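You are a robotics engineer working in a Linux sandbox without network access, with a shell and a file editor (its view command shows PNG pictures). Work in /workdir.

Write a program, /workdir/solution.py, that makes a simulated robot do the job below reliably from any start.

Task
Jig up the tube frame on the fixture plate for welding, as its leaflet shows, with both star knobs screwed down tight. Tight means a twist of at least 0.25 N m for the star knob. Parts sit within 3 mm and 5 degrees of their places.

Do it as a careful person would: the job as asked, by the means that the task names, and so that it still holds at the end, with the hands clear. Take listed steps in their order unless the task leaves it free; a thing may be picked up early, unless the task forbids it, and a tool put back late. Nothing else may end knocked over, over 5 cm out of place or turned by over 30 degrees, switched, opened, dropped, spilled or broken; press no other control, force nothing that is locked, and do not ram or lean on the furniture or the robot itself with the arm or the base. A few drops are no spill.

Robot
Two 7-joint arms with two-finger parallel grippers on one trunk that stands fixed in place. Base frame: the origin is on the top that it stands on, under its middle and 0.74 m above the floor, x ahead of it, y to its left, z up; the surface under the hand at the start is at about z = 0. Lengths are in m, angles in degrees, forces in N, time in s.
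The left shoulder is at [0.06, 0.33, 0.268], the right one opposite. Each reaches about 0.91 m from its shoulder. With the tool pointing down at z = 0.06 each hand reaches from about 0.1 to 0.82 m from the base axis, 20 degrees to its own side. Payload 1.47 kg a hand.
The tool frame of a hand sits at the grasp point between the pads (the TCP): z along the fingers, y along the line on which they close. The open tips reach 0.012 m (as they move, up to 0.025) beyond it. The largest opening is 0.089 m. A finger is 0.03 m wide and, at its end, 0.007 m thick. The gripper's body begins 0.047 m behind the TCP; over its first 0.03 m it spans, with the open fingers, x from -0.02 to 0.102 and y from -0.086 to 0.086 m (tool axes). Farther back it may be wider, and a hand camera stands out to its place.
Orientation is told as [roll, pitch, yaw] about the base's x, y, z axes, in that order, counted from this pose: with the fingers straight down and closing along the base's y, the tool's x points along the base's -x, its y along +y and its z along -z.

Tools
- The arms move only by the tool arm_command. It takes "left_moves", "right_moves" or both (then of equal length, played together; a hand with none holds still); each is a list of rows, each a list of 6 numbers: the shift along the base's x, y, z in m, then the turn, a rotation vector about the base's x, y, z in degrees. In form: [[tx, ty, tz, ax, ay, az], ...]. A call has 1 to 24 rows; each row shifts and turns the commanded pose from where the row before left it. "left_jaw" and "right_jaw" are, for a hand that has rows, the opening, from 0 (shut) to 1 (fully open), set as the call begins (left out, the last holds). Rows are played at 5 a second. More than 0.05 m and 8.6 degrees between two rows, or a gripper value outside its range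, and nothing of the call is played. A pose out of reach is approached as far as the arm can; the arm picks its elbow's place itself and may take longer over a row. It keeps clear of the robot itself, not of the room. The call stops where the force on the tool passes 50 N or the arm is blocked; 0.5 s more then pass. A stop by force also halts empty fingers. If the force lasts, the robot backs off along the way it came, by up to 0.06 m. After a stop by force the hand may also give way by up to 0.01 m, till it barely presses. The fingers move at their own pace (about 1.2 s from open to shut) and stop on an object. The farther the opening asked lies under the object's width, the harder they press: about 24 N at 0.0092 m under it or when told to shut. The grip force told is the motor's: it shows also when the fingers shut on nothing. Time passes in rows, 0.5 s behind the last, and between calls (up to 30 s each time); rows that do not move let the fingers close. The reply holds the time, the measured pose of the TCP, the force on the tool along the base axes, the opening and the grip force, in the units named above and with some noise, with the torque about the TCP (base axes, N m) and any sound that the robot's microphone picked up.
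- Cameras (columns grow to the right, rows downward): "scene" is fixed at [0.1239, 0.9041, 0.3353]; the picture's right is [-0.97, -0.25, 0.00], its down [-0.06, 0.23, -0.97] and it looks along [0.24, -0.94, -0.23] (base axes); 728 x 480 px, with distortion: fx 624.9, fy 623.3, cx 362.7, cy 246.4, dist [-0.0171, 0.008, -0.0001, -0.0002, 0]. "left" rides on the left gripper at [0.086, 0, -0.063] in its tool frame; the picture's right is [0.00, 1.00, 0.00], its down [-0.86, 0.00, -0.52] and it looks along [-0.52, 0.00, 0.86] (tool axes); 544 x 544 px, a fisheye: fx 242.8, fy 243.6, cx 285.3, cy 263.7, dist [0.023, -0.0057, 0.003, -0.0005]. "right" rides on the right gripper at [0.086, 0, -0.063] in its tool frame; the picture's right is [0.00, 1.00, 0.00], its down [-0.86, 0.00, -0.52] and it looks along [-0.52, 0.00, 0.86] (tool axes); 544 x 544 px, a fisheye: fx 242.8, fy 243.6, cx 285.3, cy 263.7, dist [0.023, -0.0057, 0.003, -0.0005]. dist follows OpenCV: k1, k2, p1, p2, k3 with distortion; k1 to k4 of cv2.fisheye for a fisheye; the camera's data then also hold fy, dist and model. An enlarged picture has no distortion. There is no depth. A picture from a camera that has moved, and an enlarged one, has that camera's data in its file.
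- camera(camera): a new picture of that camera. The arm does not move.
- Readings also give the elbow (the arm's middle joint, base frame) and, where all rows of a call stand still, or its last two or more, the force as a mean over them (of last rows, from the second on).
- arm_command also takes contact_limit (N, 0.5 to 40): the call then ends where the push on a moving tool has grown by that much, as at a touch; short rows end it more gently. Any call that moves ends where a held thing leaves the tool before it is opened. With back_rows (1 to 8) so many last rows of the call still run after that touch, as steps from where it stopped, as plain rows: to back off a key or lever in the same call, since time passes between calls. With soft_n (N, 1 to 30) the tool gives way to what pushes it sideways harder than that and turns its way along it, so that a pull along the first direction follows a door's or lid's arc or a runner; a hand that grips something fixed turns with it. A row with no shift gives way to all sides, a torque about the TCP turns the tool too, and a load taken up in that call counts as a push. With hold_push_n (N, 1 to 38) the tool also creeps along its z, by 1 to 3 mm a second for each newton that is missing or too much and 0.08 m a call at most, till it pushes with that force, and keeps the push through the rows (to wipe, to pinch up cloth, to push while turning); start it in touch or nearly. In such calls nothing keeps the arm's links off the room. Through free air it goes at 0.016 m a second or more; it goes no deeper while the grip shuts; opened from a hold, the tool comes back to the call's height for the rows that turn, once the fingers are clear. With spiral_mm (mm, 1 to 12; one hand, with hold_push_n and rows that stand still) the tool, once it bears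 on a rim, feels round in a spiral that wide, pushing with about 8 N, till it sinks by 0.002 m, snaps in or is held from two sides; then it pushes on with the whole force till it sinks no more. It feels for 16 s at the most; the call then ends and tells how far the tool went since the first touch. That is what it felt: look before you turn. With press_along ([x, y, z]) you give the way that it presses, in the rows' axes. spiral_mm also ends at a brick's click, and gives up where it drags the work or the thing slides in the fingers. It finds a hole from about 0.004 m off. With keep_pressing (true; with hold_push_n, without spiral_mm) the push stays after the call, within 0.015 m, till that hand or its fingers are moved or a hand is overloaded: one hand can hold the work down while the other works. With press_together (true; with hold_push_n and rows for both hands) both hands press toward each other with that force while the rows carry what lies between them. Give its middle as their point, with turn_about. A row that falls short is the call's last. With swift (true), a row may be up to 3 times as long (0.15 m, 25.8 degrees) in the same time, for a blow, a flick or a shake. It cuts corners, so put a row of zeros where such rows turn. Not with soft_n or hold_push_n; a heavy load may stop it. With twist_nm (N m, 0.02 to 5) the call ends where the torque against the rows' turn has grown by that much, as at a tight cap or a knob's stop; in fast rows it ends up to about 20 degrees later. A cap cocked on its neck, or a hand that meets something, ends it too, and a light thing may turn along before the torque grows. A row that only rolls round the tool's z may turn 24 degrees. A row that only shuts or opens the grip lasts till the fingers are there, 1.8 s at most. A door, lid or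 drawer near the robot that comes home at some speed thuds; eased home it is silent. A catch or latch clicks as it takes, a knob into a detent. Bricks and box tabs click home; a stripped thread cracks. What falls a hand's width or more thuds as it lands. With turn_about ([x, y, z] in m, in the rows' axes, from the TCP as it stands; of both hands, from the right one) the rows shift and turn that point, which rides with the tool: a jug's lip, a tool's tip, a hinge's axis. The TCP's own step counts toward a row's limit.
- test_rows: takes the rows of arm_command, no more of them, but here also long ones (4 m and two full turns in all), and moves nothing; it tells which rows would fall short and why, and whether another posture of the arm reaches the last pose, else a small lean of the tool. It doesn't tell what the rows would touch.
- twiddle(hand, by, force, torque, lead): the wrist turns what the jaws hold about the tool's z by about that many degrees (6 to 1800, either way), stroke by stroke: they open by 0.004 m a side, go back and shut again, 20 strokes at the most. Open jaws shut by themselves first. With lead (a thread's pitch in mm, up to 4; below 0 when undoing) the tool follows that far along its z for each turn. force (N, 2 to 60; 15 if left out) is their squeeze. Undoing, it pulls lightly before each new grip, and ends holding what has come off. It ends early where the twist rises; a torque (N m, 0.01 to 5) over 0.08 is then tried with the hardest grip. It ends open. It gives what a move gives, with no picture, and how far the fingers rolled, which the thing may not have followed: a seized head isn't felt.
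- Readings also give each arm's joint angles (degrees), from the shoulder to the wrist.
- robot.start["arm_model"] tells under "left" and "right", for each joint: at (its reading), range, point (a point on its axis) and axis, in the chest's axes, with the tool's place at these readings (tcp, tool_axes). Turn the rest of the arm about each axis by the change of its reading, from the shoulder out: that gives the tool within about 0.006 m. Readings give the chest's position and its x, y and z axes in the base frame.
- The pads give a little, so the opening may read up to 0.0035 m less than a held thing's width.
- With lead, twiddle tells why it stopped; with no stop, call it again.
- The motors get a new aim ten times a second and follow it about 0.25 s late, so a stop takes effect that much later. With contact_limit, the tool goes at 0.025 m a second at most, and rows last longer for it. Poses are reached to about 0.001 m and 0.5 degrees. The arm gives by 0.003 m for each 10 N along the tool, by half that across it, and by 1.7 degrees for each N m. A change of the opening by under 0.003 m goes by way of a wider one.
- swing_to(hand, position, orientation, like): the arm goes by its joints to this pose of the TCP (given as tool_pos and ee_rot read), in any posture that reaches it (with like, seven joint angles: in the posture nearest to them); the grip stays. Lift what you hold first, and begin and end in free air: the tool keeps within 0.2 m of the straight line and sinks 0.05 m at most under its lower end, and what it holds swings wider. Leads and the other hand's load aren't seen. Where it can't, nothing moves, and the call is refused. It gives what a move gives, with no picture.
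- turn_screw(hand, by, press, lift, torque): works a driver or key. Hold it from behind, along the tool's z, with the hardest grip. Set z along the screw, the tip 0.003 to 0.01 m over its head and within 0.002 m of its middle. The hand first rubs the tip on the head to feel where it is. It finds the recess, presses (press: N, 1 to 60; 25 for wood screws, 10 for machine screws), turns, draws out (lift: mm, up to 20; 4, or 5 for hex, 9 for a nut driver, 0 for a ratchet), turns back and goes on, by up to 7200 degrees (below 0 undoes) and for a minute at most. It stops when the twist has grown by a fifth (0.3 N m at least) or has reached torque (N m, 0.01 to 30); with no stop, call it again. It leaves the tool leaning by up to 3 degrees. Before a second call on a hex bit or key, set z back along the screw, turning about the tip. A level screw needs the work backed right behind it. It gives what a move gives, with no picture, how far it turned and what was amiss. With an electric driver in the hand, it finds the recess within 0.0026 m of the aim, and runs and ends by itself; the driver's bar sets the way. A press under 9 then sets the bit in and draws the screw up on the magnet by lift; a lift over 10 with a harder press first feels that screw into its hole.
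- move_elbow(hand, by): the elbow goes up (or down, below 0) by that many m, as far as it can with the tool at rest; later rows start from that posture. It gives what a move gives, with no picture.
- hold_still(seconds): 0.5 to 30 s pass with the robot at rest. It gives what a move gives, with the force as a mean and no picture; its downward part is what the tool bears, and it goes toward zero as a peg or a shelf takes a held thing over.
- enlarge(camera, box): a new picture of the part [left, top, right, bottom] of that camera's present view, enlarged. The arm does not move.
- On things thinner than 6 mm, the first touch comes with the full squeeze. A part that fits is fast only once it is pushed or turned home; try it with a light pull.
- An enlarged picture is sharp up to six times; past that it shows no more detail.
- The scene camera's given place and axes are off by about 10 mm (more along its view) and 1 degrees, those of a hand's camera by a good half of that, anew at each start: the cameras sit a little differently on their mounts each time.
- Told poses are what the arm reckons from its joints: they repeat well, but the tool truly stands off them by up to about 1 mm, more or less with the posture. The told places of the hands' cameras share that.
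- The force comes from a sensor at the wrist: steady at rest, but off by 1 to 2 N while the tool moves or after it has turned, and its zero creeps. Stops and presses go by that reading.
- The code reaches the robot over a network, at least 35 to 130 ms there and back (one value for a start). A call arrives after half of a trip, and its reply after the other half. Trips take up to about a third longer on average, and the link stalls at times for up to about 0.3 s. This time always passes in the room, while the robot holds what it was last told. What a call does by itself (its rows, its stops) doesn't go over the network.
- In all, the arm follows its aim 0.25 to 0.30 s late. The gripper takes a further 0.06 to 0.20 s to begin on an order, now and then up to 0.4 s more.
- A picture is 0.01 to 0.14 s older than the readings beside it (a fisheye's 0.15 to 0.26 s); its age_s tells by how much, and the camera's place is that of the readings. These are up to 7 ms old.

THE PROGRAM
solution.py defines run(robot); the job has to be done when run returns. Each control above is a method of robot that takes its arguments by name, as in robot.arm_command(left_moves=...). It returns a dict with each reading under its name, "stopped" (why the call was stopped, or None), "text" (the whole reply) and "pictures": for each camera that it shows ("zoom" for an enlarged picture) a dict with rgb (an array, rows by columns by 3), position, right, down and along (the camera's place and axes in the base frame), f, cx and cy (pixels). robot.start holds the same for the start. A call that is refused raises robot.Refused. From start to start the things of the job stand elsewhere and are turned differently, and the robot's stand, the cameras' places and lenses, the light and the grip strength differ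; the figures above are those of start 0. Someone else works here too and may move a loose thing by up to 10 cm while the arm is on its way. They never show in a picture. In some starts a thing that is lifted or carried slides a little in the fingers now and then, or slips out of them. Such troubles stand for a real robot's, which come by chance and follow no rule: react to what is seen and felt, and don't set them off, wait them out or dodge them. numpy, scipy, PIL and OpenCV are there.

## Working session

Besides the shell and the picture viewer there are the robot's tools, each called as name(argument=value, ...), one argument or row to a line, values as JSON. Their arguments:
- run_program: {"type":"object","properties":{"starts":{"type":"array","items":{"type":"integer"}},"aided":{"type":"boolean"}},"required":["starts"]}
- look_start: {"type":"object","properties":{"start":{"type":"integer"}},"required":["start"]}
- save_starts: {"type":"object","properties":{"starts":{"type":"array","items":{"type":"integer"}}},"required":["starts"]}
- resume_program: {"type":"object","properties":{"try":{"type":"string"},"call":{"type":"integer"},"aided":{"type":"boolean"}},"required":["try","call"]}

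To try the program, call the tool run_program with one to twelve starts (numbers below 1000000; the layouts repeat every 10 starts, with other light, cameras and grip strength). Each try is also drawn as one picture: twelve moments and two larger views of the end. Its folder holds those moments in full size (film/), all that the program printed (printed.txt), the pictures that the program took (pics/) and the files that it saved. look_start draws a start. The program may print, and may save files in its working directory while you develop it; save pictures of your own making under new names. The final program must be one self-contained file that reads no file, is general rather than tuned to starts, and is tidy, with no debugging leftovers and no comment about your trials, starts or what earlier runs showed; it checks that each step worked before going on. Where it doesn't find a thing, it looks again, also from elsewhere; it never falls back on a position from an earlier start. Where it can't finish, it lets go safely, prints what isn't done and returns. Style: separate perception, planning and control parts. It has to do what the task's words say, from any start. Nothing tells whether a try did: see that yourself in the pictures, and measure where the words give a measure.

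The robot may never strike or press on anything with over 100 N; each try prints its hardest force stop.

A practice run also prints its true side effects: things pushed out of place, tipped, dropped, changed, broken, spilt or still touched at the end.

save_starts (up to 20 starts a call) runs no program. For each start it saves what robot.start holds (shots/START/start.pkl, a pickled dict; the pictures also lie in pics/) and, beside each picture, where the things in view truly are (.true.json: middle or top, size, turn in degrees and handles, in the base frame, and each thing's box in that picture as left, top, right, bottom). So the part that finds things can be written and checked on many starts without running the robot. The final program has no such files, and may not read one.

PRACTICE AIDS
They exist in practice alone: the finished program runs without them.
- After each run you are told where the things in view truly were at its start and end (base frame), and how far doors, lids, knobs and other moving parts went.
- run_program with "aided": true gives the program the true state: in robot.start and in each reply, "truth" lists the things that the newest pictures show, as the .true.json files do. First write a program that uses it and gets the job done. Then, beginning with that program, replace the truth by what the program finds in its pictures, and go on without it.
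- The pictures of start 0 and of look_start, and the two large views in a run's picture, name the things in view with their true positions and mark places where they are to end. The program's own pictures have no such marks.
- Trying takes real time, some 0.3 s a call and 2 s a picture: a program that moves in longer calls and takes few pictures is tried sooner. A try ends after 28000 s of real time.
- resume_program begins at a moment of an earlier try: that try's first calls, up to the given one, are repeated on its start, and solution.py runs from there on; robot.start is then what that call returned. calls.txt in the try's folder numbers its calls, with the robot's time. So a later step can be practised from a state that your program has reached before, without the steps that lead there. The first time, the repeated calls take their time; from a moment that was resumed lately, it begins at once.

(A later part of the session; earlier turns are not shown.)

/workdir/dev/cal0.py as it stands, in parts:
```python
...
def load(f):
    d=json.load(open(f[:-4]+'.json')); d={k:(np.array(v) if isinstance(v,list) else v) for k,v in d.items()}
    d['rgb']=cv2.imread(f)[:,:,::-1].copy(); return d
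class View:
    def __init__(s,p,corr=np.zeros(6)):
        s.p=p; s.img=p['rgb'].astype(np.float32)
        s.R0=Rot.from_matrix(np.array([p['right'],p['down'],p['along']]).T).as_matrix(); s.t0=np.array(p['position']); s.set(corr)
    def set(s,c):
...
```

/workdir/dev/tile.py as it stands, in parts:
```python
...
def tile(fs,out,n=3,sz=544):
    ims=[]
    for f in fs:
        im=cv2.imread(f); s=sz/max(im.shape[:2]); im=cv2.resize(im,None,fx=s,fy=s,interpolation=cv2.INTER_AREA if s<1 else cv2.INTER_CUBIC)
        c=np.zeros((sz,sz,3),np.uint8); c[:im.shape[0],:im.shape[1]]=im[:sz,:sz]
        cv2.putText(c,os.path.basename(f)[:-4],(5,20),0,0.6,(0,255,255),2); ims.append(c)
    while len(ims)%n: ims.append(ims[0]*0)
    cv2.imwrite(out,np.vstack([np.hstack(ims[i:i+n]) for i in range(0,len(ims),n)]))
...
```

run_program(
  starts=[0],
  aided=true,
)

```text
start 0: the program ran to its end; ended at 16 s after 168 calls; force stops 0; side effects: none; picture: runs/007_start0/film.png
truly, at the start (base frame, m): stop pin middle [0.227, -0.19, 0.029], turned -90.0 degrees; stop pin middle [0.227, -0.242, 0.029], turned -90.0 degrees; stop pin middle [0.227, -0.294, 0.029], turned -90.0 degrees; stop pin middle [0.279, -0.19, 0.029], turned -90.0 degrees; stop pin middle [0.279, -0.242, 0.029], turned -90.0 degrees; stop pin middle [0.279, -0.294, 0.029], turned -90.0 degrees; long tube middle [0.309, 0.207, 0.01], turned 7.0 degrees; short tube middle [0.27, 0.313, 0.01], turned 0.0 degrees; corner gusset middle [0.373, -0.202, 0.016], turned -90.0 degrees; clamp bar middle [0.441, -0.27, 0.006], turned -1.0 degrees; clamp washer middle [0.334, -0.21, 0.014], turned -90.0 degrees; long tube middle [0.304, 0.26, 0.01], turned -1.0 degrees; short tube middle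 [0.292, 0.354, 0.01], turned 0.0 degrees; corner gusset middle [0.373, -0.282, 0.016], turned -90.0 degrees; clamp bar middle [0.498, -0.279, 0.006], turned 8.0 degrees; clamp washer middle [0.334, -0.266, 0.014], turned -92.0 degrees
truly, at the end (base frame, m): stop pin middle [0.227, -0.19, 0.029], turned -90.0 degrees; stop pin middle [0.227, -0.242, 0.029], turned -90.0 degrees; stop pin middle [0.227, -0.294, 0.029], turned -90.0 degrees; stop pin middle [0.279, -0.19, 0.029], turned -90.0 degrees; stop pin middle [0.279, -0.242, 0.029], turned -90.0 degrees; stop pin middle [0.279, -0.294, 0.029], turned -90.0 degrees; long tube middle [0.309, 0.207, 0.01], turned 7.0 degrees; short tube middle [0.27, 0.313, 0.01], turned 0.0 degrees; corner gusset middle [0.373, -0.202, 0.016], turned -90.0 degrees; clamp bar middle [0.441, -0.27, 0.006], turned -1.0 degrees; clamp washer middle [0.334, -0.21, 0.014], turned -90.0 degrees; long tube middle [0.304, 0.26, 0.01], turned -1.0 degrees; short tube middle [0.292, 0.354, 0.01], turned 0.0 degrees; corner gusset middle [0.373, -0.282, 0.016], turned -90.0 degrees; clamp bar middle [0.498, -0.279, 0.006], turned 8.0 degrees; clamp washer middle [0.334, -0.266, 0.014], turned -92.0 degrees
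left [0.35 0.38 0.25] (0, 0, 0) -> [0.3498, 0.3803, 0.2498] [0.0, 0.1, 0.0] None 2.4
right [ 0.35 -0.15  0.16] (0, 0, 0) -> [0.3499, -0.1507, 0.1602] [0.0, 0.0, 0.1] None 4.2
right [45, 0, -45, -90, -135, -180, -225, -270]
(0.227, -0.294, 0.055) ['ok', 'r2B0.08 ', 'ok', 'ok', 'ok', 'ok', 'ok', 'ok']
(0.227, -0.242, 0.055) ['ok', 'ok', 'ok', 'ok', 'ok', 'ok', 'ok', 'ok']
(0.227, -0.19, 0.055) ['ok', 'ok', 'ok', 'ok', 'ok', 'ok', 'ok', 'ok']
(0.279, -0.294, 0.055) ['ok', 'ok', 'ok', 'ok', 'ok', 'ok', 'ok', 'ok']
(0.334, -0.272, 0.037) ['ok', 'ok', 'ok', 'ok', 'ok', 'ok', 'ok', 'ok']
(0.5, -0.29, 0.027) ['ok', 'ok', 'ok', 'ok', 'ok', 'ok', 'ok', 'ok']
(0.227, -0.058, 0.06) ['ok', 'ok', 'ok', 'ok', 'ok', 'ok', 'ok', 'ok']
(0.227, 0.19, 0.06) ['ok', 'ok', 'ok', 'ok', 'ok', 'ok', 'ok', 'ok']
(0.427, 0.19, 0.06) ['ok', 'ok', 'ok', 'ok', 'ok', 'ok', 'ok', 'ok']
(0.327, 0.24, 0.06) ['ok', 'ok', 'ok', 'ok', 'ok', 'ok', 'ok', 'ok']
every row is in reach
right [ 0.35 -0.38  0.25] (0, 0, 0) -> [0.3501, -0.3809, 0.25] [0.0, 0.0, 0.1] None 10.1
left [0.35 0.15 0.16] (0, 0, 0) -> [0.3494, 0.15, 0.1594] [0.1, 0.0, 0.0] None 12.5
left [-45, 0, 90, 135, 180, 225, 270]
(0.165, 0.463, 0.027) ['r1J0.073', 'r1B0.151', 'r2J0.022', 'r2J0.024', 'r2J0.024', 'r2J0.024', 'r2J0.024']
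(0.2, 0.463, 0.027) ['r1J0.058', 'ok', 'ok', 'ok', 'ok', 'ok', 'ok']
(0.191, 0.193, 0.027) ['ok', 'ok', 'ok', 'ok', 'ok', 'ok', 'ok']
(0.214, 0.306, 0.027) ['r2J0.045', 'r1B0.023', 'r2B0.075', 'r2J0.046', 'r2J0.046', 'r2J0.046', 'r2B0.075']
(0.248, 0.311, 0.027) ['ok', 'ok', 'ok', 'ok', 'ok', 'ok', 'ok']
(0.28, 0.311, 0.027) ['ok', 'ok', 'ok', 'ok', 'ok', 'ok', 'ok']
(0.258, 0.366, 0.027) ['r2J0.075', 'ok', 'ok', 'ok', 'ok', 'ok', 'ok']
(0.5, 0.3, 0.027) ['ok', 'ok', 'ok', 'ok', 'ok', 'ok', 'ok']
(0.25, 0.017, 0.06) ['ok', 'ok', 'ok', 'ok', 'ok', 'ok', 'ok']
(0.327, -0.085, 0.06) ['ok', 'ok', 'ok', 'ok', 'ok', 'ok', 'ok']
(0.327, 0.117, 0.06) ['ok', 'ok', 'ok', 'ok', 'ok', 'ok', 'ok']
(0.327, 0.217, 0.06) ['ok', 'ok', 'ok', 'ok', 'ok', 'ok', 'ok']
every row is in reach
```

```bash
cd /workdir; cat runs/007_start0/printed.txt; tail -3 runs/007_start0/calls.txt
```

```text
left [0.35 0.38 0.25] (0, 0, 0) -> [0.3498, 0.3803, 0.2498] [0.0, 0.1, 0.0] None 2.4
right [ 0.35 -0.15  0.16] (0, 0, 0) -> [0.3499, -0.1507, 0.1602] [0.0, 0.0, 0.1] None 4.2
right [45, 0, -45, -90, -135, -180, -225, -270]
(0.227, -0.294, 0.055) ['ok', 'r2B0.08 ', 'ok', 'ok', 'ok', 'ok', 'ok', 'ok']
(0.227, -0.242, 0.055) ['ok', 'ok', 'ok', 'ok', 'ok', 'ok', 'ok', 'ok']
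(0.227, -0.19, 0.055) ['ok', 'ok', 'ok', 'ok', 'ok', 'ok', 'ok', 'ok']
(0.279, -0.294, 0.055) ['ok', 'ok', 'ok', 'ok', 'ok', 'ok', 'ok', 'ok']
(0.334, -0.272, 0.037) ['ok', 'ok', 'ok', 'ok', 'ok', 'ok', 'ok', 'ok']
(0.5, -0.29, 0.027) ['ok', 'ok', 'ok', 'ok', 'ok', 'ok', 'ok', 'ok']
(0.227, -0.058, 0.06) ['ok', 'ok', 'ok', 'ok', 'ok', 'ok', 'ok', 'ok']
(0.227, 0.19, 0.06) ['ok', 'ok', 'ok', 'ok', 'ok', 'ok', 'ok', 'ok']
(0.427, 0.19, 0.06) ['ok', 'ok', 'ok', 'ok', 'ok', 'ok', 'ok', 'ok']
(0.327, 0.24, 0.06) ['ok', 'ok', 'ok', 'ok', 'ok', 'ok', 'ok', 'ok']
every row is in reach
right [ 0.35 -0.38  0.25] (0, 0, 0) -> [0.3501, -0.3809, 0.25] [0.0, 0.0, 0.1] None 10.1
left [0.35 0.15 0.16] (0, 0, 0) -> [0.3494, 0.15, 0.1594] [0.1, 0.0, 0.0] None 12.5
left [-45, 0, 90, 135, 180, 225, 270]
(0.165, 0.463, 0.027) ['r1J0.073', 'r1B0.151', 'r2J0.022', 'r2J0.024', 'r2J0.024', 'r2J0.024', 'r2J0.024']
(0.2, 0.463, 0.027) ['r1J0.058', 'ok', 'ok', 'ok', 'ok', 'ok', 'ok']
(0.191, 0.193, 0.027) ['ok', 'ok', 'ok', 'ok', 'ok', 'ok', 'ok']
(0.214, 0.306, 0.027) ['r2J0.045', 'r1B0.023', 'r2B0.075', 'r2J0.046', 'r2J0.046', 'r2J0.046', 'r2B0.075']
(0.248, 0.311, 0.027) ['ok', 'ok', 'ok', 'ok', 'ok', 'ok', 'ok']
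(0.28, 0.311, 0.027) ['ok', 'ok', 'ok', 'ok', 'ok', 'ok', 'ok']
(0.258, 0.366, 0.027) ['r2J0.075', 'ok', 'ok', 'ok', 'ok', 'ok', 'ok']
(0.5, 0.3, 0.027) ['ok', 'ok', 'ok', 'ok', 'ok', 'ok', 'ok']
(0.25, 0.017, 0.06) ['ok', 'ok', 'ok', 'ok', 'ok', 'ok', 'ok']
(0.327, -0.085, 0.06) ['ok', 'ok', 'ok', 'ok', 'ok', 'ok', 'ok']
(0.327, 0.117, 0.06) ['ok', 'ok', 'ok', 'ok', 'ok', 'ok', 'ok']
(0.327, 0.217, 0.06) ['ok', 'ok', 'ok', 'ok', 'ok', 'ok', 'ok']
every row is in reach
166 16.2 s test_rows
167 16.3 s test_rows
168 16.3 s test_rows
```

```bash
mkdir -p /workdir/src; cd /workdir; cat > src/a_model.py <<'E'
"""Jig up the tube frame on the fixture plate, in the order of its leaflet.

Lengths are in metres and angles in degrees. A "pose" is a 4 x 4 matrix; a hand's
"stance" is [x, y, z, roll, pitch, yaw] with the yaw counted on past a full turn.
"""
import itertools
from dataclasses import dataclass, field

import cv2
import numpy as np
from scipy.optimize import least_squares
from scipy.spatial.transform import Rotation

# ======================================================================================
# Geometry
# ======================================================================================

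UP = np.array([0.0, 0.0, 1.0])
FINGERS_DOWN = np.diag([-1.0, 1.0, -1.0, 1.0])


def make_pose(x=0.0, y=0.0, z=0.0, roll=0.0, pitch=0.0, yaw=0.0):
    pose = np.eye(4)
    pose[:3, :3] = Rotation.from_euler("xyz", [roll, pitch, yaw], degrees=True).as_matrix()
    pose[:3, 3] = x, y, z
    return pose


def small_pose(step):
    """The pose of a shift (m) and a rotation vector (rad)."""
    pose = np.eye(4)
    pose[:3, :3] = cv2.Rodrigues(np.asarray(step[3:6], float))[0]
    pose[:3, 3] = step[:3]
    return pose


def apply(pose, points):
    return np.asarray(points) @ pose[:3, :3].T + pose[:3, 3]


def inverse(pose):
    return np.linalg.inv(pose)


def wrap(angle, period=360.0):
    return (angle + period / 2) % period - period / 2


def yaw_of(pose):
    return np.degrees(np.arctan2(pose[1, 0], pose[0, 0]))


def tilt_of(pose):
    return np.degrees(np.arccos(np.clip(pose[2, 2], -1, 1)))


def tool_pose(stance):
    return make_pose(*stance) @ FINGERS_DOWN


def stance_of(pose, near_yaw):
    angles = Rotation.from_matrix((pose @ FINGERS_DOWN)[:3, :3]).as_euler("xyz", degrees=True)
    angles[2] = near_yaw + wrap(angles[2] - near_yaw)
    return np.r_[pose[:3, 3], angles]


def raised(stance, by):
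    return stance + np.r_[0, 0, by, 0, 0, 0]


def circle(radius, corners=32):
    angles = np.arange(corners) * 2 * np.pi / corners
    return radius * np.c_[np.cos(angles), np.sin(angles)]


def rectangle(length, width):
    return np.array([[-1, -1], [1, -1], [1, 1], [-1, 1]]) * [length / 2, width / 2]


def walk_outline(outline, spacing):
    """Points along an anticlockwise outline, with its direction and outward normal there."""
    points, tangents = [], []
    for a, b in zip(outline, np.roll(outline, -1, axis=0)):
        length = np.linalg.norm(b - a)
        count = max(1, round(length / spacing))
        points += [a + (b - a) * (k + 0.5) / count for k in range(count)]
        tangents += [(b - a) / length] * count
    tangents = np.array(tangents)
    return np.array(points), tangents, tangents[:, ::-1] * [1, -1]


def rim(outline, z, spacing, seen_from_above):
    """Edge samples of a level outline: rows of point, tangent and the face that shows it."""
    points, tangents, normals = walk_outline(outline, spacing)
    zero = np.zeros((len(points), 1))
    faces = np.tile(UP, (len(points), 1)) if seen_from_above else np.c_[normals, zero]
    return np.c_[points, zero + z, tangents, zero, faces]


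# ======================================================================================
# The kit: its parts, and their places as the leaflet shows them
# ======================================================================================


@dataclass(eq=False)
class Kind:
    """A kind of part. Its origin is the middle of its top face; jaws close along its y."""
    name: str
    outline: np.ndarray      # of the body, seen from above
    height: float            # of the body
    turns: int               # how many turns about z look alike; 0 for a round part
    colour: str
    bore: float = 0.0        # radius of the hole through its middle
    shank: float = 0.0       # length of the shank under the body
    face: np.ndarray = None  # the outline that stands out on top, if not the body's
    edges: np.ndarray = field(init=False)

    def __post_init__(self):
        spacing = 0.004 if self.radius > 0.05 else 0.002
        if self.face is None:
            self.face = self.outline
        rims = [rim(self.face, 0, spacing, True), rim(self.outline, -self.height, spacing, False)]
        if self.bore:
            rims.append(rim(circle(self.bore, 20), 0, spacing, True))
        if self.shank:
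            rims.append(rim(circle(SHANK_RADIUS - 0.001, 20), -self.length, spacing, False))
        self.edges = np.vstack(rims)

    @property
    def radius(self):
        return np.linalg.norm(self.outline, axis=1).max()

    @property
    def width(self):
        return np.ptp(self.outline[:, 1])

    @property
    def length(self):
        """From its top to its lowest point."""
        return self.height + self.shank


def mitred(length):
    half = length / 2
    return np.array([[-half, -0.01], [half, -0.01], [half - 0.02, 0.01], [0.02 - half, 0.01]])


def star(tip, valley, lobes):
    return circle(1.0, 2 * lobes) * np.tile([tip, valley], lobes)[:, None]


SHANK_RADIUS = 0.0078
PIN = Kind("stop pin", circle(0.0125), 0.025, 0, "yellow", shank=0.020, face=circle(0.008))
LONG_TUBE = Kind("long tube", mitred(0.223), 0.020, 1, "steel")
SHORT_TUBE = Kind("short tube", mitred(0.173), 0.020, 1, "steel")
GUSSET = Kind("corner gusset", np.array([[-31.1, -15.9], [31.1, -15.9], [36, -11], [9.1, 15.9],
                                         [-9.1, 15.9], [-36, -11]]) / 1000, 0.008, 1, "steel")
BAR = Kind("clamp bar", rectangle(0.172, 0.025), 0.012, 2, "red", bore=0.0055)
WASHER = Kind("clamp washer", circle(0.012), 0.004, 0, "steel", bore=0.0055)
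KNOB = Kind("star knob", star(0.0198, 0.0163, 7), 0.020, 7, "black", bore=0.005)
KINDS = (PIN, LONG_TUBE, SHORT_TUBE, GUSSET, BAR, WASHER, KNOB)

# The plate's origin is the middle of its top face; its y runs through both studs.
PLATE_OUTLINE = rectangle(0.25, 0.30)
PLATE_HEIGHT = 0.034
HOLES = np.array([[x, y, 0] for x in np.linspace(-0.1, 0.1, 5) for y in np.linspace(-0.125, 0.125, 6)])
HOLE_RADIUS = 0.008
RINGS = np.array([[0, 0.125], [0.1, 0.075], [-0.1, 0.075], [0.1, -0.075], [-0.1, -0.075], [0, -0.125]])
RING_RADIUS = 0.015
STUDS = np.array([[0, 0.05], [0, -0.05]])
STUD_HEIGHT = 0.045
THREAD_PITCH_MM = 1.5
PLATE_EDGES = np.vstack([rim(circle(HOLE_RADIUS, 16) + hole[:2], 0, 1, True) for hole in HOLES]
                        + [rim(circle(RING_RADIUS, 32) + ring, 0, 1, True) for ring in RINGS])


def finger_reach(opening):
    """How far the finger tips stand beyond the TCP; the fingers swing on links."""
    return np.sqrt(0.055 ** 2 - (opening / 2 - 0.009) ** 2) - 0.030


def hand_boxes(opening):
    """The gripper as boxes (low corner, high corner) in its tool frame."""
    tip, pad = finger_reach(opening), opening / 2
    finger = [((-0.0155, pad, tip - 0.043), (0.0155, pad + 0.007, tip)),
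              ((-0.008, pad + 0.007, tip - 0.043), (0.008, pad + 0.013, tip - 0.008)),
              ((-0.015, pad, tip - 0.055), (0.015, pad + 0.020, tip - 0.043)),
              ((-0.015, pad, tip - 0.070), (0.015, pad + 0.034, tip - 0.055)),
              ((-0.015, 0.0, -0.090), (0.015, pad + 0.047, tip - 0.070))]
    mirrored = [((a[0], -b[1], a[2]), (b[0], -a[1], b[2])) for a, b in finger]
    body = [((-0.028, -0.052, -0.150), (0.028, 0.052, -0.047))]
    return np.array(finger + mirrored + body)


CAMERA_BOXES = np.array([((0.060, -0.020, -0.110), (0.105, 0.020, -0.047)),
                         ((-0.060, -0.020, -0.150), (-0.028, 0.020, -0.075))])
E
cat > src/b_perception.py <<'E'


# ======================================================================================
# Perception
# ======================================================================================

# Channel weights under which a colour stands out from the bench, the wood and the plate.
TONES = {"steel": (-0.5, 0.0, 1.0), "red": (1.0, -1.0, 0.0),
         "yellow": (0.0, 1.0, -1.0), "black": (-1.0, 0.0, 0.0)}
LENS_HALF_ANGLE = 63.0


def camera_pose(picture):
    axes = np.array([picture["right"], picture["down"], picture["along"]], float).T
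    pose = np.eye(4)
    pose[:3, :3] = Rotation.from_matrix(axes).as_matrix()
    pose[:3, 3] = picture["position"]
    return pose


def to_pixels(lens, points):
    """Project points given in the camera's frame."""
    x, y, z = points[..., 0], points[..., 1], points[..., 2]
    if lens.get("model") == "fisheye":
        off_axis = np.hypot(x, y) + 1e-12
        angle = np.arctan2(off_axis, z)
        scale = angle * np.polyval([*lens["dist"][::-1], 1.0], angle ** 2) / off_axis
    else:
        scale = 1 / np.maximum(z, 1e-6)
    return np.stack([lens["cx"] - 0.5 + lens["f"] * scale * x,
                     lens["cy"] - 0.5 + lens.get("fy", lens["f"]) * scale * y], -1)


class View:
    """A picture from a hand's camera, with the places of camera and tool."""

    def __init__(self, picture, camera, tool, opening):
        self.lens = {key: value for key, value in picture.items() if key != "rgb"}
        self.image = np.asarray(picture["rgb"], np.float32)
        self.camera, self.tool, self.opening = camera, tool, opening
        smooth = cv2.GaussianBlur(self.image, (0, 0), 0.8)
        slopes = np.linalg.norm(np.gradient(smooth, axis=0), axis=2)[self.image.max(2) > 25]
        self.faint_edge = max(2.0, 2.5 * float(np.percentile(slopes, 40)))

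    def project(self, points):
        return to_pixels(self.lens, apply(inverse(self.camera), points))

    def colours(self, pixels):
        pixels = pixels.astype(np.float32)
        return cv2.remap(self.image, pixels[..., 0], pixels[..., 1], cv2.INTER_CUBIC,
                         borderMode=cv2.BORDER_REPLICATE)

    def shows(self, points):
        """Which points lie in the picture and not behind the hand."""
        local = apply(inverse(self.camera), points)
        pixels = to_pixels(self.lens, local)
        rows, columns = self.image.shape[:2]
        inside = np.all((pixels > 3) & (pixels < [columns - 4, rows - 4]), axis=-1)
        inside &= local[..., 2] > np.linalg.norm(local, axis=-1) * np.cos(np.radians(LENS_HALF_ANGLE))
        into_tool = inverse(self.tool)
        eye = apply(into_tool, self.camera[:3, 3])
        per_ray = 1 / (apply(into_tool, points) - eye + 1e-12)
        for low, high in hand_boxes(self.opening):
            a, b = (low - 0.001 - eye) * per_ray, (high + 0.001 - eye) * per_ray
            enter, leave = np.minimum(a, b).max(-1), np.maximum(a, b).min(-1)
            inside &= ~((enter < leave) & (enter < 1) & (leave > 0))
        return inside

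    def from_above(self, centre, reach, z, cell):
        """The level plane at z as a map (rows along y, columns along x): points, colours, validity."""
        steps = np.arange(-round(reach / cell), round(reach / cell) + 1) * cell
        x, y = np.meshgrid(centre[0] + steps, centre[1] + steps)
        points = np.stack([x, y, np.full_like(x, z)], -1)
        coarse = self.shows(points[::3, ::3]).astype(np.uint8)
        valid = cv2.resize(cv2.erode(coarse, np.ones((3, 3))), x.shape, interpolation=cv2.INTER_NEAREST)
        return points, self.colours(self.project(points)), valid > 0

    def pixels_per_metre(self, point):
        return self.lens["f"] / np.linalg.norm(point - self.camera[:3, 3])


def measure_edges(view, edges, pose, window):
    """Find the picture's edge near each visible edge sample, within `window` pixels.

    Returns the samples, the pixels found, the edges' normals and their strengths.
    """
    points = apply(pose, edges[:, :3])
    to_eye = view.camera[:3, 3] - points
    facing = np.sum(edges[:, 6:9] @ pose[:3, :3].T * to_eye, 1) / np.linalg.norm(to_eye, axis=1)
    keep = (facing > 0.2) & view.shows(points)
    edges, points = edges[keep], points[keep]
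    if not len(points):
        return np.zeros((0, 3)), np.zeros((0, 2)), np.zeros((0, 2)), np.zeros(0)
    pixels = view.project(points)
    along = view.project(points + 1e-4 * edges[:, 3:6] @ pose[:3, :3].T) - pixels
    along /= np.linalg.norm(along, axis=1, keepdims=True) + 1e-12
    across = along[:, ::-1] * [1, -1]
    offsets = np.arange(-np.ceil(window) - 2, np.ceil(window) + 2.1, 0.5)
    line = pixels[:, None] + offsets[:, None] * across[:, None]
    profile = sum(view.colours(line + shift * along[:, None]) for shift in (-1, 0, 1)) / 3
    profile = cv2.GaussianBlur(profile, (7, 1), 1.2, borderType=cv2.BORDER_REPLICATE)
    slope = np.linalg.norm(np.gradient(profile, 0.5, axis=1), axis=2)
    before, here, after = slope[:, :-2], slope[:, 1:-1], slope[:, 2:]
    offsets = offsets[1:-1]
    merit = np.sqrt(here) * np.exp(-(offsets / window) ** 2) * ((here >= before) & (here >= after))
    best = (np.arange(len(points)), merit.argmax(1))
    bend = np.minimum(before[best] - 2 * here[best] + after[best], -1e-6)
    offset = offsets[best[1]] + 0.5 * np.clip((before[best] - after[best]) / (2 * bend), -1, 1)
    return edges[:, :3], pixels + offset[:, None] * across, across, here[best] * (merit[best] > 0)


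@dataclass
class Fit:
    pose: np.ndarray
    support: float  # share of the visible edge samples that the pictures bear out
    seen: float     # share of the samples that were visible at all


def fit_edges(views, edges, pose, freedom, slack=0.003):
    """Move a model from `pose`, at most about `slack` off, onto the pictures' edges.

    `freedom` is the spread allowed in each of the model's own shifts (m) and turns (degrees).
    """
    spread = np.r_[freedom[:3], np.radians(freedom[3:])]
    step = np.zeros(6)

    def misses(step, found):
        moved = pose @ small_pose(step * spread)
        return np.concatenate([np.sum((view.project(apply(moved, points)) - pixels) * normals, 1)
                               for view, (points, pixels, normals, _) in zip(views, found)])

    for narrowing in (1.0, 0.7, 0.45, 0.25, 0.1, 0.0, 0.0):
        moved = pose @ small_pose(step * spread)
        scales = [view.pixels_per_metre(moved[:3, 3]) for view in views]
        floors = [max(1.0, 0.0004 * scale) for scale in scales]
        windows = [max(1.8 * floor, narrowing * slack * scale) for floor, scale in zip(floors, scales)]
        found = [measure_edges(view, edges, moved, window) for view, window in zip(views, windows)]
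        counts = [len(each[0]) for each in found]
        if sum(counts) < 8:
            return Fit(moved, 0.0, 0.0)
        clear = np.concatenate([each[3] / view.faint_edge for view, each in zip(views, found)])
        soft = np.repeat(windows, counts) / 3.5
        miss = misses(step, found)
        slopes = np.stack([(misses(step + 1e-3 * unit, found) - miss) / 1e-3 for unit in np.eye(6)], 1)
        change = np.zeros(6)
        for _ in range(4):
            weight = np.clip(clear / 2, 0, 1) ** 2 / (soft ** 2 + (miss + slopes @ change) ** 2)
            change = np.linalg.solve(slopes.T * weight @ slopes + np.eye(6), -slopes.T @ (weight * miss) - step)
        step = step + change
    borne_out = (np.abs(miss + slopes @ change) < np.repeat(floors, counts)) & (clear > 1)
    return Fit(pose @ small_pose(step * spread), borne_out.mean(), max(counts) / len(edges))


def match_outlines(view, outlines, tone, yaws, centre, reach, z, cell, most):
    """Level poses at which the outlines enclose the tone, best first, as (score, pose)."""
    points, colours, valid = view.from_above(centre, reach, z, cell)
    shade = cv2.GaussianBlur(colours @ np.float32(TONES[tone]), (0, 0), 0.9)
    slope = np.stack(np.gradient(shade)[::-1], -1)
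    slope *= valid[..., None] / (np.linalg.norm(slope, axis=2, keepdims=True) + 3.0)
    slope = cv2.GaussianBlur(slope, (0, 0), 0.7)
    walks = [walk_outline(outline, 1.5 * cell) for outline in outlines]
    spots, normals = np.vstack([w[0] for w in walks]) / cell, np.vstack([w[2] for w in walks])
    margin, size = int(np.linalg.norm(spots, axis=1).max()) + 2, len(shade)
    padded = np.pad(slope, ((margin, margin), (margin, margin), (0, 0))).transpose(2, 0, 1).copy()
    best, best_yaw = np.zeros((size, size), np.float32), np.zeros((size, size))
    for yaw in yaws:
        turn = make_pose(yaw=yaw)[:2, :2].T
        score = np.zeros_like(best)
        for (i, j), (nx, ny) in zip(np.rint(spots @ turn).astype(int) + margin, normals @ turn / -len(spots)):
            score = cv2.scaleAdd(padded[0, j:j + size, i:i + size], nx, score)
            score = cv2.scaleAdd(padded[1, j:j + size, i:i + size], ny, score)
        best_yaw[score > best] = yaw
        best = np.maximum(best, score)
    matches = []
    while len(matches) < most and best.max() > 0.2:
        j, i = np.unravel_index(best.argmax(), best.shape)
        matches.append((float(best[j, i]), make_pose(*points[j, i], yaw=best_yaw[j, i])))
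        cv2.circle(best, (int(i), int(j)), round(0.012 / cell), 0, -1)
    return matches


def find_plate(view, near=None):
    """The plate's pose in one picture, by its rings and holes, or None."""
    centre, reach, yaws = (0.35, 0.0), 0.45, np.arange(-90, 90, 2.0)
    if near is not None:
        centre, reach, yaws = near[:2, 3], 0.2, yaw_of(near) + np.arange(-4, 4.1, 1.0)
    rings = [circle(RING_RADIUS, 16) + ring for ring in RINGS]
    for _, pose in match_outlines(view, rings, "yellow", yaws, centre, reach, PLATE_HEIGHT, 0.004, 3):
        for slack in (0.008, 0.003):
            fit = fit_edges([view], PLATE_EDGES, pose, (0.02, 0.02, 0.02, 3, 3, 5), slack)
            pose = fit.pose
        if fit.support > 0.6 and fit.seen > 0.4:
            return pose
    return None


def calibrate(views, plates):
    """From several views of the plate: the camera's true pose in its told one, and the plate's."""
    holes = [apply(plate, HOLES) for plate in plates]
    shown = [view.shows(points) for view, points in zip(views, holes)]
    pixels = [view.project(points[keep]) for view, points, keep in zip(views, holes, shown)]

    def misses(guess):
        error, plate = small_pose(guess[:6]), make_pose(*guess[6:9], yaw=np.degrees(guess[9]))
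        return np.concatenate([
            (to_pixels(view.lens, apply(inverse(view.camera @ error) @ plate, HOLES[keep])) - seen).ravel()
            for view, keep, seen in zip(views, shown, pixels)])

    guess = np.r_[np.zeros(6), plates[0][:3, 3], np.radians(yaw_of(plates[0]))]
    result = least_squares(misses, guess, x_scale=0.001)
    plate = make_pose(*result.x[6:9], yaw=np.degrees(result.x[9]))
    return small_pose(result.x[:6]), plate, np.sqrt(np.mean(result.fun ** 2))


def has_colour(view, kind, pose):
    """Whether the top face at this pose has the kind's colour."""
    points, _, normals = walk_outline(kind.face, 0.003)
    points = apply(pose, np.c_[points - 0.003 * normals, np.zeros(len(points))])
    points = points[view.shows(points)]
    if not len(points):
        return False
    red, green, blue = np.median(view.colours(view.project(points)[None])[0], axis=0) + 1
    return {"steel": blue > 0.8 * red and blue > 70, "red": green < 0.6 * red,
            "yellow": blue < 0.62 * green and green > 0.65 * red,
            "black": blue > 0.75 * red and max(red, green, blue) < 110}[kind.colour]


LYING = (0.01, 0.01, 0.002, 0.01, 0.01, 10)


def find_parts(view, kind, centre, reach, floor, most=8):
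    """Parts of a kind that stand upright on a level floor, within `reach` of `centre`."""
    cell = 0.003 if kind.radius > 0.05 else 0.0015
    yaw_step = np.degrees(1.5 * cell / kind.radius)
    yaws = np.arange(0, 360 / kind.turns, yaw_step) if kind.turns else [0.0]
    fits = []
    for score, pose in match_outlines(view, [kind.face], kind.colour, yaws, centre, reach + kind.radius,
                                  floor + kind.height, cell, most):
        if has_colour(view, kind, pose):
            fit = fit_edges([view], kind.edges, pose, LYING, 2 * cell)
            fit.score = score
            fits.append(fit)
    return fits
E
cat > dev/common.py <<'E'
import sys, json, pickle, glob, time, os
src=''.join(open(f).read() for f in sorted(glob.glob('/workdir/src/[a-y]_*.py')))
exec(compile(src,'/workdir/dev/_all.py','exec'))
open('/workdir/dev/_all.py','w').write(src)
def loadpic(f):
    d=json.load(open(f[:-4]+'.json')); d={k:(np.array(v) if isinstance(v,list) else v) for k,v in d.items()}
    d['rgb']=cv2.imread(f)[:,:,::-1].copy(); return d
def mount_of(s,h):
    d=pickle.load(open(f'/workdir/shots/{s%10}/start.pkl','rb'))
    return inverse(tool_pose(np.r_[d[h+'_tool_pos'],d[h+'_ee_rot']]))@camera_pose(d['pictures'][h])
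def mkview(p,mount,err=np.eye(4),opening=0.0887):
    c=camera_pose(p); return View(p,c@err,c@inverse(mount),opening)
def draw(view,items,scale=2):
    im=cv2.resize(view.image[:,:,::-1].clip(0,255).astype(np.uint8),None,fx=scale,fy=scale,interpolation=cv2.INTER_CUBIC)
    for edges,pose,col in items:
        pts,_,_,_=measure_edges(view,edges,pose,2)
        if len(pts):
            for u in view.project(apply(pose,pts)):
                cv2.circle(im,tuple(np.rint(((u+0.5)*scale-0.5)*8).astype(int).tolist()),8,col,-1,cv2.LINE_AA,3)
    return im
def P(pose):
    return np.round(pose[:3,3]*1e3,2).tolist(), round(yaw_of(pose),2), round(tilt_of(pose),2)
E
cat > dev/t1.py <<'E'
exec(open('/workdir/dev/common.py').read())
D='runs/005_start0/pics/'
errs={}
for h,ids in (('left',(5,8,12,16,19,23)),('right',(52,56,59,63,67,70))):
    m=mount_of(0,h)
    vs=[mkview(loadpic(D+'%03d_%s.png'%(i,h)),m) for i in ids]
    t=time.time(); p0=find_plate(vs[0]); print(P(p0),time.time()-t, vs[0].faint_edge)
    t=time.time(); ps=[find_plate(v,p0) for v in vs]; print(time.time()-t)
    for sub in ([0,1,2,3,4,5],[4,1,2],[0,3,2],[4,3,2],[4,1,2,3]):
        e,pl,rms=calibrate([vs[i] for i in sub],[ps[i] for i in sub]); print(sub,P(e),P(pl),rms)
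        if len(sub)==6: errs[h]=e; plate=pl
    if h=='left':
        for f in ('023_left','024_zoom','028_zoom','027_left'):
            v=mkview(loadpic(D+f+'.png'),m,errs[h]); ft=fit_edges([v],PLATE_EDGES,plate,(0.01,0.01,1e-6,1e-3,1e-3,1e-3)); print(f,P(ft.pose),ft.support)
pickle.dump(errs,open('dev/errs5.pkl','wb'))
out=[]
for h,f,kinds,c in (('left','045_left',[(LONG_TUBE,0),(SHORT_TUBE,0),(KNOB,0)],(0.33,0.28)),('left','041_left',[(LONG_TUBE,0),(SHORT_TUBE,0),(KNOB,0)],(0.33,0.28)),('right','074_right',[(PIN,0.026),(GUSSET,0.012),(WASHER,0.012),(BAR,0)],(0.35,-0.25)),('right','079_right',[(PIN,0.026),(GUSSET,0.012),(WASHER,0.012),(BAR,0)],(0.35,-0.25))):
    v=mkview(loadpic(D+f+'.png'),mount_of(0,h),errs[h]); items=[]
    for k,z in kinds:
        t=time.time(); fs=find_parts(v,k,c,0.22,z); print(f,k.name,round(time.time()-t,2))
        for ft in fs:
            print('   ',P(ft.pose),round(ft.score,2),round(ft.support,2),round(ft.seen,2))
            if ft.support>0.7: items.append((k.edges,ft.pose,(0,255,0)))
    out.append(draw(v,items,1.7))
cv2.imwrite('dev/a.png',np.vstack([np.hstack(out[:2]),np.hstack(out[2:])]))
E
python3 dev/t1.py
```

```text
([317.51, 19.56, 38.91], np.float64(-0.05), np.float64(0.6)) 0.2764456272125244 2.341073155403137
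0.5074093341827393
[0, 1, 2, 3, 4, 5] ([-2.47, 3.88, 7.52], np.float64(-0.09), np.float64(0.57)) ([326.93, 16.85, 34.88], np.float64(-0.0), np.float64(0.0)) 0.09782337664684111
[4, 1, 2] ([-2.65, 3.88, 8.29], np.float64(-0.19), np.float64(0.52)) ([326.77, 17.06, 34.19], np.float64(0.12), np.float64(0.0)) 0.054702328294199465
[0, 3, 2] ([-2.35, 3.94, 7.42], np.float64(-0.06), np.float64(0.58)) ([326.98, 16.89, 35.03], np.float64(-0.03), np.float64(0.0)) 0.04883803222178948
[4, 3, 2] ([-2.43, 3.94, 7.47], np.float64(-0.01), np.float64(0.57)) ([327.02, 16.81, 34.97], np.float64(-0.07), np.float64(0.0)) 0.047317089519380434
[4, 1, 2, 3] ([-2.7, 4.05, 7.75], np.float64(-0.14), np.float64(0.53)) ([326.86, 16.96, 34.71], np.float64(0.06), np.float64(0.0)) 0.08406061805129696
023_left ([326.99, 16.84, 34.88], np.float64(-0.0), np.float64(0.0)) 0.9741100323624595
024_zoom ([326.95, 16.83, 34.88], np.float64(-0.0), np.float64(0.0)) 1.0
028_zoom ([327.0, 16.26, 34.88], np.float64(-0.0), np.float64(0.0)) 0.9919354838709677
027_left ([326.79, 16.47, 34.88], np.float64(-0.0), np.float64(0.0)) 0.9798165137614679
([321.7, 12.55, 39.98], np.float64(0.25), np.float64(0.83)) 0.3544154167175293 2.728227376937866
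0.5146620273590088
[0, 1, 2, 3, 4, 5] ([3.38, -1.05, 6.65], np.float64(0.07), np.float64(0.87)) ([327.56, 14.91, 34.3], np.float64(0.05), np.float64(0.0)) 0.11488667666355205
[4, 1, 2] ([3.37, -0.84, 6.9], np.float64(0.11), np.float64(0.81)) ([327.51, 14.79, 34.02], np.float64(0.02), np.float64(0.0)) 0.04946550732780247
[0, 3, 2] ([3.29, -1.0, 6.82], np.float64(0.18), np.float64(0.85)) ([327.58, 14.9, 34.08], np.float64(-0.05), np.float64(0.0)) 0.04903054891277483
[4, 3, 2] ([3.4, -0.45, 5.9], np.float64(0.21), np.float64(0.81)) ([327.77, 14.66, 35.05], np.float64(-0.07), np.float64(0.0)) 0.04068737777014023
[4, 1, 2, 3] ([3.44, -0.63, 6.57], np.float64(0.22), np.float64(0.82)) ([327.64, 14.7, 34.37], np.float64(-0.1), np.float64(0.0)) 0.07577190829875416
045_left long tube 0.86
    ([304.37, 260.79, 20.51], np.float64(-1.08), np.float64(0.0)) 0.84 1.0 0.5
    ([309.12, 207.82, 20.27], np.float64(6.46), np.float64(0.0)) 0.84 0.98 0.7
    ([304.37, 260.79, 20.52], np.float64(-1.08), np.float64(0.0)) 0.76 1.0 0.5
    ([309.12, 207.82, 20.27], np.float64(6.46), np.float64(0.0)) 0.75 0.98 0.7
    ([295.03, 205.79, 19.18], np.float64(6.45), np.float64(0.0)) 0.74 0.86 0.7
    ([304.36, 260.79, 20.51], np.float64(-1.08), np.float64(0.0)) 0.74 1.0 0.5
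    ([283.02, 261.15, 20.21], np.float64(-1.06), np.float64(0.0)) 0.69 0.85 0.5
    ([264.45, 354.27, 24.63], np.float64(-0.15), np.float64(0.0)) 0.68 0.87 0.71
045_left short tube 0.44
    ([269.7, 314.6, 20.33], np.float64(-0.43), np.float64(0.0)) 0.83 1.0 0.5
    ([291.73, 355.35, 21.29], np.float64(-0.07), np.float64(0.0)) 0.82 1.0 0.74
    ([279.14, 261.19, 19.85], np.float64(-1.1), np.float64(0.0)) 0.8 0.92 0.5
    ([283.95, 204.65, 19.43], np.float64(6.45), np.float64(0.0)) 0.78 0.93 0.68
    ([328.2, 260.51, 21.98], np.float64(-1.08), np.float64(0.0)) 0.77 0.94 0.5
    ([334.46, 210.51, 19.81], np.float64(6.45), np.float64(0.0)) 0.76 0.93 0.68
    ([283.96, 204.66, 19.46], np.float64(6.45), np.float64(0.0)) 0.76 0.93 0.68
    ([291.52, 261.01, 20.35], np.float64(-1.1), np.float64(0.0)) 0.75 0.84 0.5
045_left star knob 0.1
    ([401.4, 448.42, 21.44], np.float64(31.98), np.float64(0.0)) 0.57 0.61 0.73
    ([222.5, 174.26, 21.19], np.float64(45.7), np.float64(0.0)) 0.54 0.45 0.73
    ([396.03, 458.45, 18.58], np.float64(26.06), np.float64(0.0)) 0.49 0.54 0.76
    ([236.59, 174.57, 21.05], np.float64(40.92), np.float64(0.0)) 0.44 0.39 0.7
041_left long tube 0.49
    ([304.08, 260.74, 20.63], np.float64(-1.03), np.float64(0.0)) 0.85 1.0 0.68
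    ([308.79, 208.02, 20.39], np.float64(6.51), np.float64(0.0)) 0.85 1.0 0.5
    ([308.79, 208.02, 20.39], np.float64(6.51), np.float64(0.0)) 0.75 1.0 0.5
    ([304.09, 260.74, 20.63], np.float64(-1.03), np.float64(0.0)) 0.75 1.0 0.68
    ([295.74, 206.58, 18.85], np.float64(-173.48), np.float64(0.0)) 0.74 0.83 0.5
    ([304.07, 260.74, 20.63], np.float64(-1.02), np.float64(0.0)) 0.74 1.0 0.68
    ([285.33, 261.39, 19.48], np.float64(-1.04), np.float64(0.0)) 0.7 0.88 0.66
    ([334.3, 211.0, 18.65], np.float64(-173.47), np.float64(0.0)) 0.69 0.81 0.5
041_left short tube 0.34
    ([269.5, 314.47, 20.79], np.float64(-0.39), np.float64(0.0)) 0.84 1.0 0.74
    ([278.53, 261.35, 20.09], np.float64(-1.04), np.float64(0.0)) 0.81 0.96 0.66
    ([281.41, 205.01, 17.52], np.float64(6.51), np.float64(0.0)) 0.79 0.92 0.5
    ([334.36, 211.02, 18.62], np.float64(6.52), np.float64(0.0)) 0.79 0.93 0.5
    ([329.58, 260.6, 19.43], np.float64(-1.01), np.float64(0.0)) 0.78 0.95 0.73
    ([296.08, 206.65, 18.43], np.float64(6.51), np.float64(0.0)) 0.77 0.89 0.5
    ([292.95, 261.34, 19.19], np.float64(-1.07), np.float64(0.0)) 0.76 0.89 0.68
    ([310.58, 260.96, 19.4], np.float64(-1.06), np.float64(0.0)) 0.76 0.9 0.71
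041_left star knob 0.07
    ([400.85, 454.51, 21.1], np.float64(22.52), np.float64(0.0)) 0.49 0.54 0.76
    ([395.77, 464.12, 18.8], np.float64(8.83), np.float64(0.0)) 0.44 0.41 0.73
074_right stop pin 0.06
    ([280.06, -293.64, 51.97], np.float64(-0.01), np.float64(0.0)) 0.89 0.91 0.55
    ([279.18, -189.16, 49.85], np.float64(0.01), np.float64(0.0)) 0.88 0.8 0.52
    ([279.12, -241.91, 49.24], np.float64(0.01), np.float64(0.0)) 0.86 1.0 0.38
074_right corner gusset 0.57
    ([373.67, -201.57, 19.99], np.float64(89.99), np.float64(0.0)) 0.83 0.99 0.67
    ([374.01, -282.08, 19.35], np.float64(90.16), np.float64(0.0)) 0.83 0.99 0.67
    ([294.35, -107.09, 17.86], np.float64(-0.14), np.float64(0.0)) 0.52 0.45 0.72
    ([453.71, -71.57, 16.54], np.float64(89.99), np.float64(0.0)) 0.5 0.61 0.67
    ([363.87, -107.48, 18.51], np.float64(0.1), np.float64(0.0)) 0.5 0.42 0.7
    ([523.13, -488.92, 22.29], np.float64(-177.07), np.float64(0.0)) 0.45 0.69 0.7
    ([407.93, -112.12, 25.12], np.float64(0.04), np.float64(0.0)) 0.43 0.42 0.7
074_right clamp washer 0.09
    ([335.2, -209.04, 13.96], np.float64(0.01), np.float64(0.0)) 0.83 0.88 0.62
    ([335.06, -267.24, 11.01], np.float64(0.02), np.float64(0.0)) 0.82 0.96 0.62
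    ([379.87, -179.62, 16.87], np.float64(-0.01), np.float64(0.0)) 0.45 0.18 0.74
    ([380.35, -260.87, 15.33], np.float64(0.0), np.float64(0.0)) 0.44 0.28 0.71
    ([382.71, -301.38, 15.24], np.float64(0.0), np.float64(0.0)) 0.43 0.08 0.74
    ([382.16, -219.55, 15.83], np.float64(0.0), np.float64(0.0)) 0.42 0.22 0.71
074_right clamp bar 0.26
    ([441.95, -269.72, 12.21], np.float64(89.27), np.float64(0.0)) 0.84 1.0 0.75
    ([442.4, -259.13, 11.76], np.float64(89.25), np.float64(0.0)) 0.7 0.81 0.75
    ([442.21, -247.52, 12.24], np.float64(89.24), np.float64(0.0)) 0.66 0.75 0.75
    ([442.15, -280.61, 11.75], np.float64(89.26), np.float64(0.0)) 0.66 0.83 0.75
    ([442.46, -227.27, 12.27], np.float64(89.22), np.float64(0.0)) 0.62 0.7 0.75
    ([441.66, -300.93, 12.06], np.float64(89.26), np.float64(0.0)) 0.62 0.7 0.75
    ([498.54, -279.03, 12.43], np.float64(97.8), np.float64(0.0)) 0.61 1.0 0.66
    ([494.75, -249.33, 12.17], np.float64(97.82), np.float64(0.0)) 0.56 0.68 0.75
079_right stop pin 0.08
    ([233.63, -289.54, 56.91], np.float64(-0.0), np.float64(0.0)) 0.91 0.91 0.63
    ([231.72, -240.61, 55.17], np.float64(-0.02), np.float64(0.0)) 0.9 0.88 0.61
    ([230.56, -190.18, 54.04], np.float64(0.0), np.float64(0.0)) 0.9 0.7 0.6
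    ([280.91, -241.51, 53.04], np.float64(0.01), np.float64(0.0)) 0.89 0.8 0.6
    ([281.13, -190.13, 53.0], np.float64(0.02), np.float64(0.0)) 0.87 0.82 0.58
079_right corner gusset 0.71
    ([373.82, -202.15, 19.2], np.float64(90.07), np.float64(0.0)) 0.85 1.0 0.5
    ([373.83, -282.63, 19.33], np.float64(90.06), np.float64(0.0)) 0.82 1.0 0.61
    ([292.46, -115.35, 20.25], np.float64(0.18), np.float64(0.0)) 0.56 0.49 0.7
    ([114.41, -289.46, 15.16], np.float64(-51.31), np.float64(0.0)) 0.53 0.69 0.78
    ([358.75, -114.81, 18.21], np.float64(-0.05), np.float64(0.0)) 0.51 0.43 0.68
    ([129.25, -306.09, 18.84], np.float64(-72.55), np.float64(0.0)) 0.48 0.6 0.78
    ([314.02, -473.43, 20.95], np.float64(-102.54), np.float64(0.0)) 0.45 0.71 0.63
079_right clamp washer 0.12
    ([334.04, -211.14, 11.75], np.float64(0.02), np.float64(0.0)) 0.87 1.0 0.62
    ([334.0, -267.92, 13.53], np.float64(0.01), np.float64(0.0)) 0.83 0.9 0.75
    ([378.34, -264.14, 16.66], np.float64(-0.0), np.float64(0.0)) 0.49 0.24 0.74
    ([378.89, -300.88, 15.74], np.float64(0.0), np.float64(0.0)) 0.44 0.17 0.75
    ([379.25, -184.84, 15.47], np.float64(0.0), np.float64(0.0)) 0.44 0.23 0.62
    ([379.71, -218.91, 15.35], np.float64(0.0), np.float64(0.0)) 0.42 0.17 0.62
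079_right clamp bar 0.33
    ([442.16, -270.3, 11.58], np.float64(89.19), np.float64(0.0)) 0.82 1.0 0.75
    ([498.75, -279.65, 11.99], np.float64(97.65), np.float64(0.0)) 0.7 1.0 0.71
    ([442.44, -259.85, 11.31], np.float64(89.2), np.float64(0.0)) 0.69 0.77 0.75
    ([442.23, -281.34, 11.07], np.float64(89.18), np.float64(0.0)) 0.64 0.81 0.75
    ([442.76, -242.82, 11.12], np.float64(89.21), np.float64(0.0)) 0.63 0.72 0.75
    ([494.44, -246.19, 11.72], np.float64(97.66), np.float64(0.0)) 0.62 0.68 0.75
    ([496.88, -263.65, 11.6], np.float64(97.64), np.float64(0.0)) 0.61 0.75 0.75
    ([500.44, -290.12, 11.59], np.float64(97.66), np.float64(0.0)) 0.61 0.81 0.7
```

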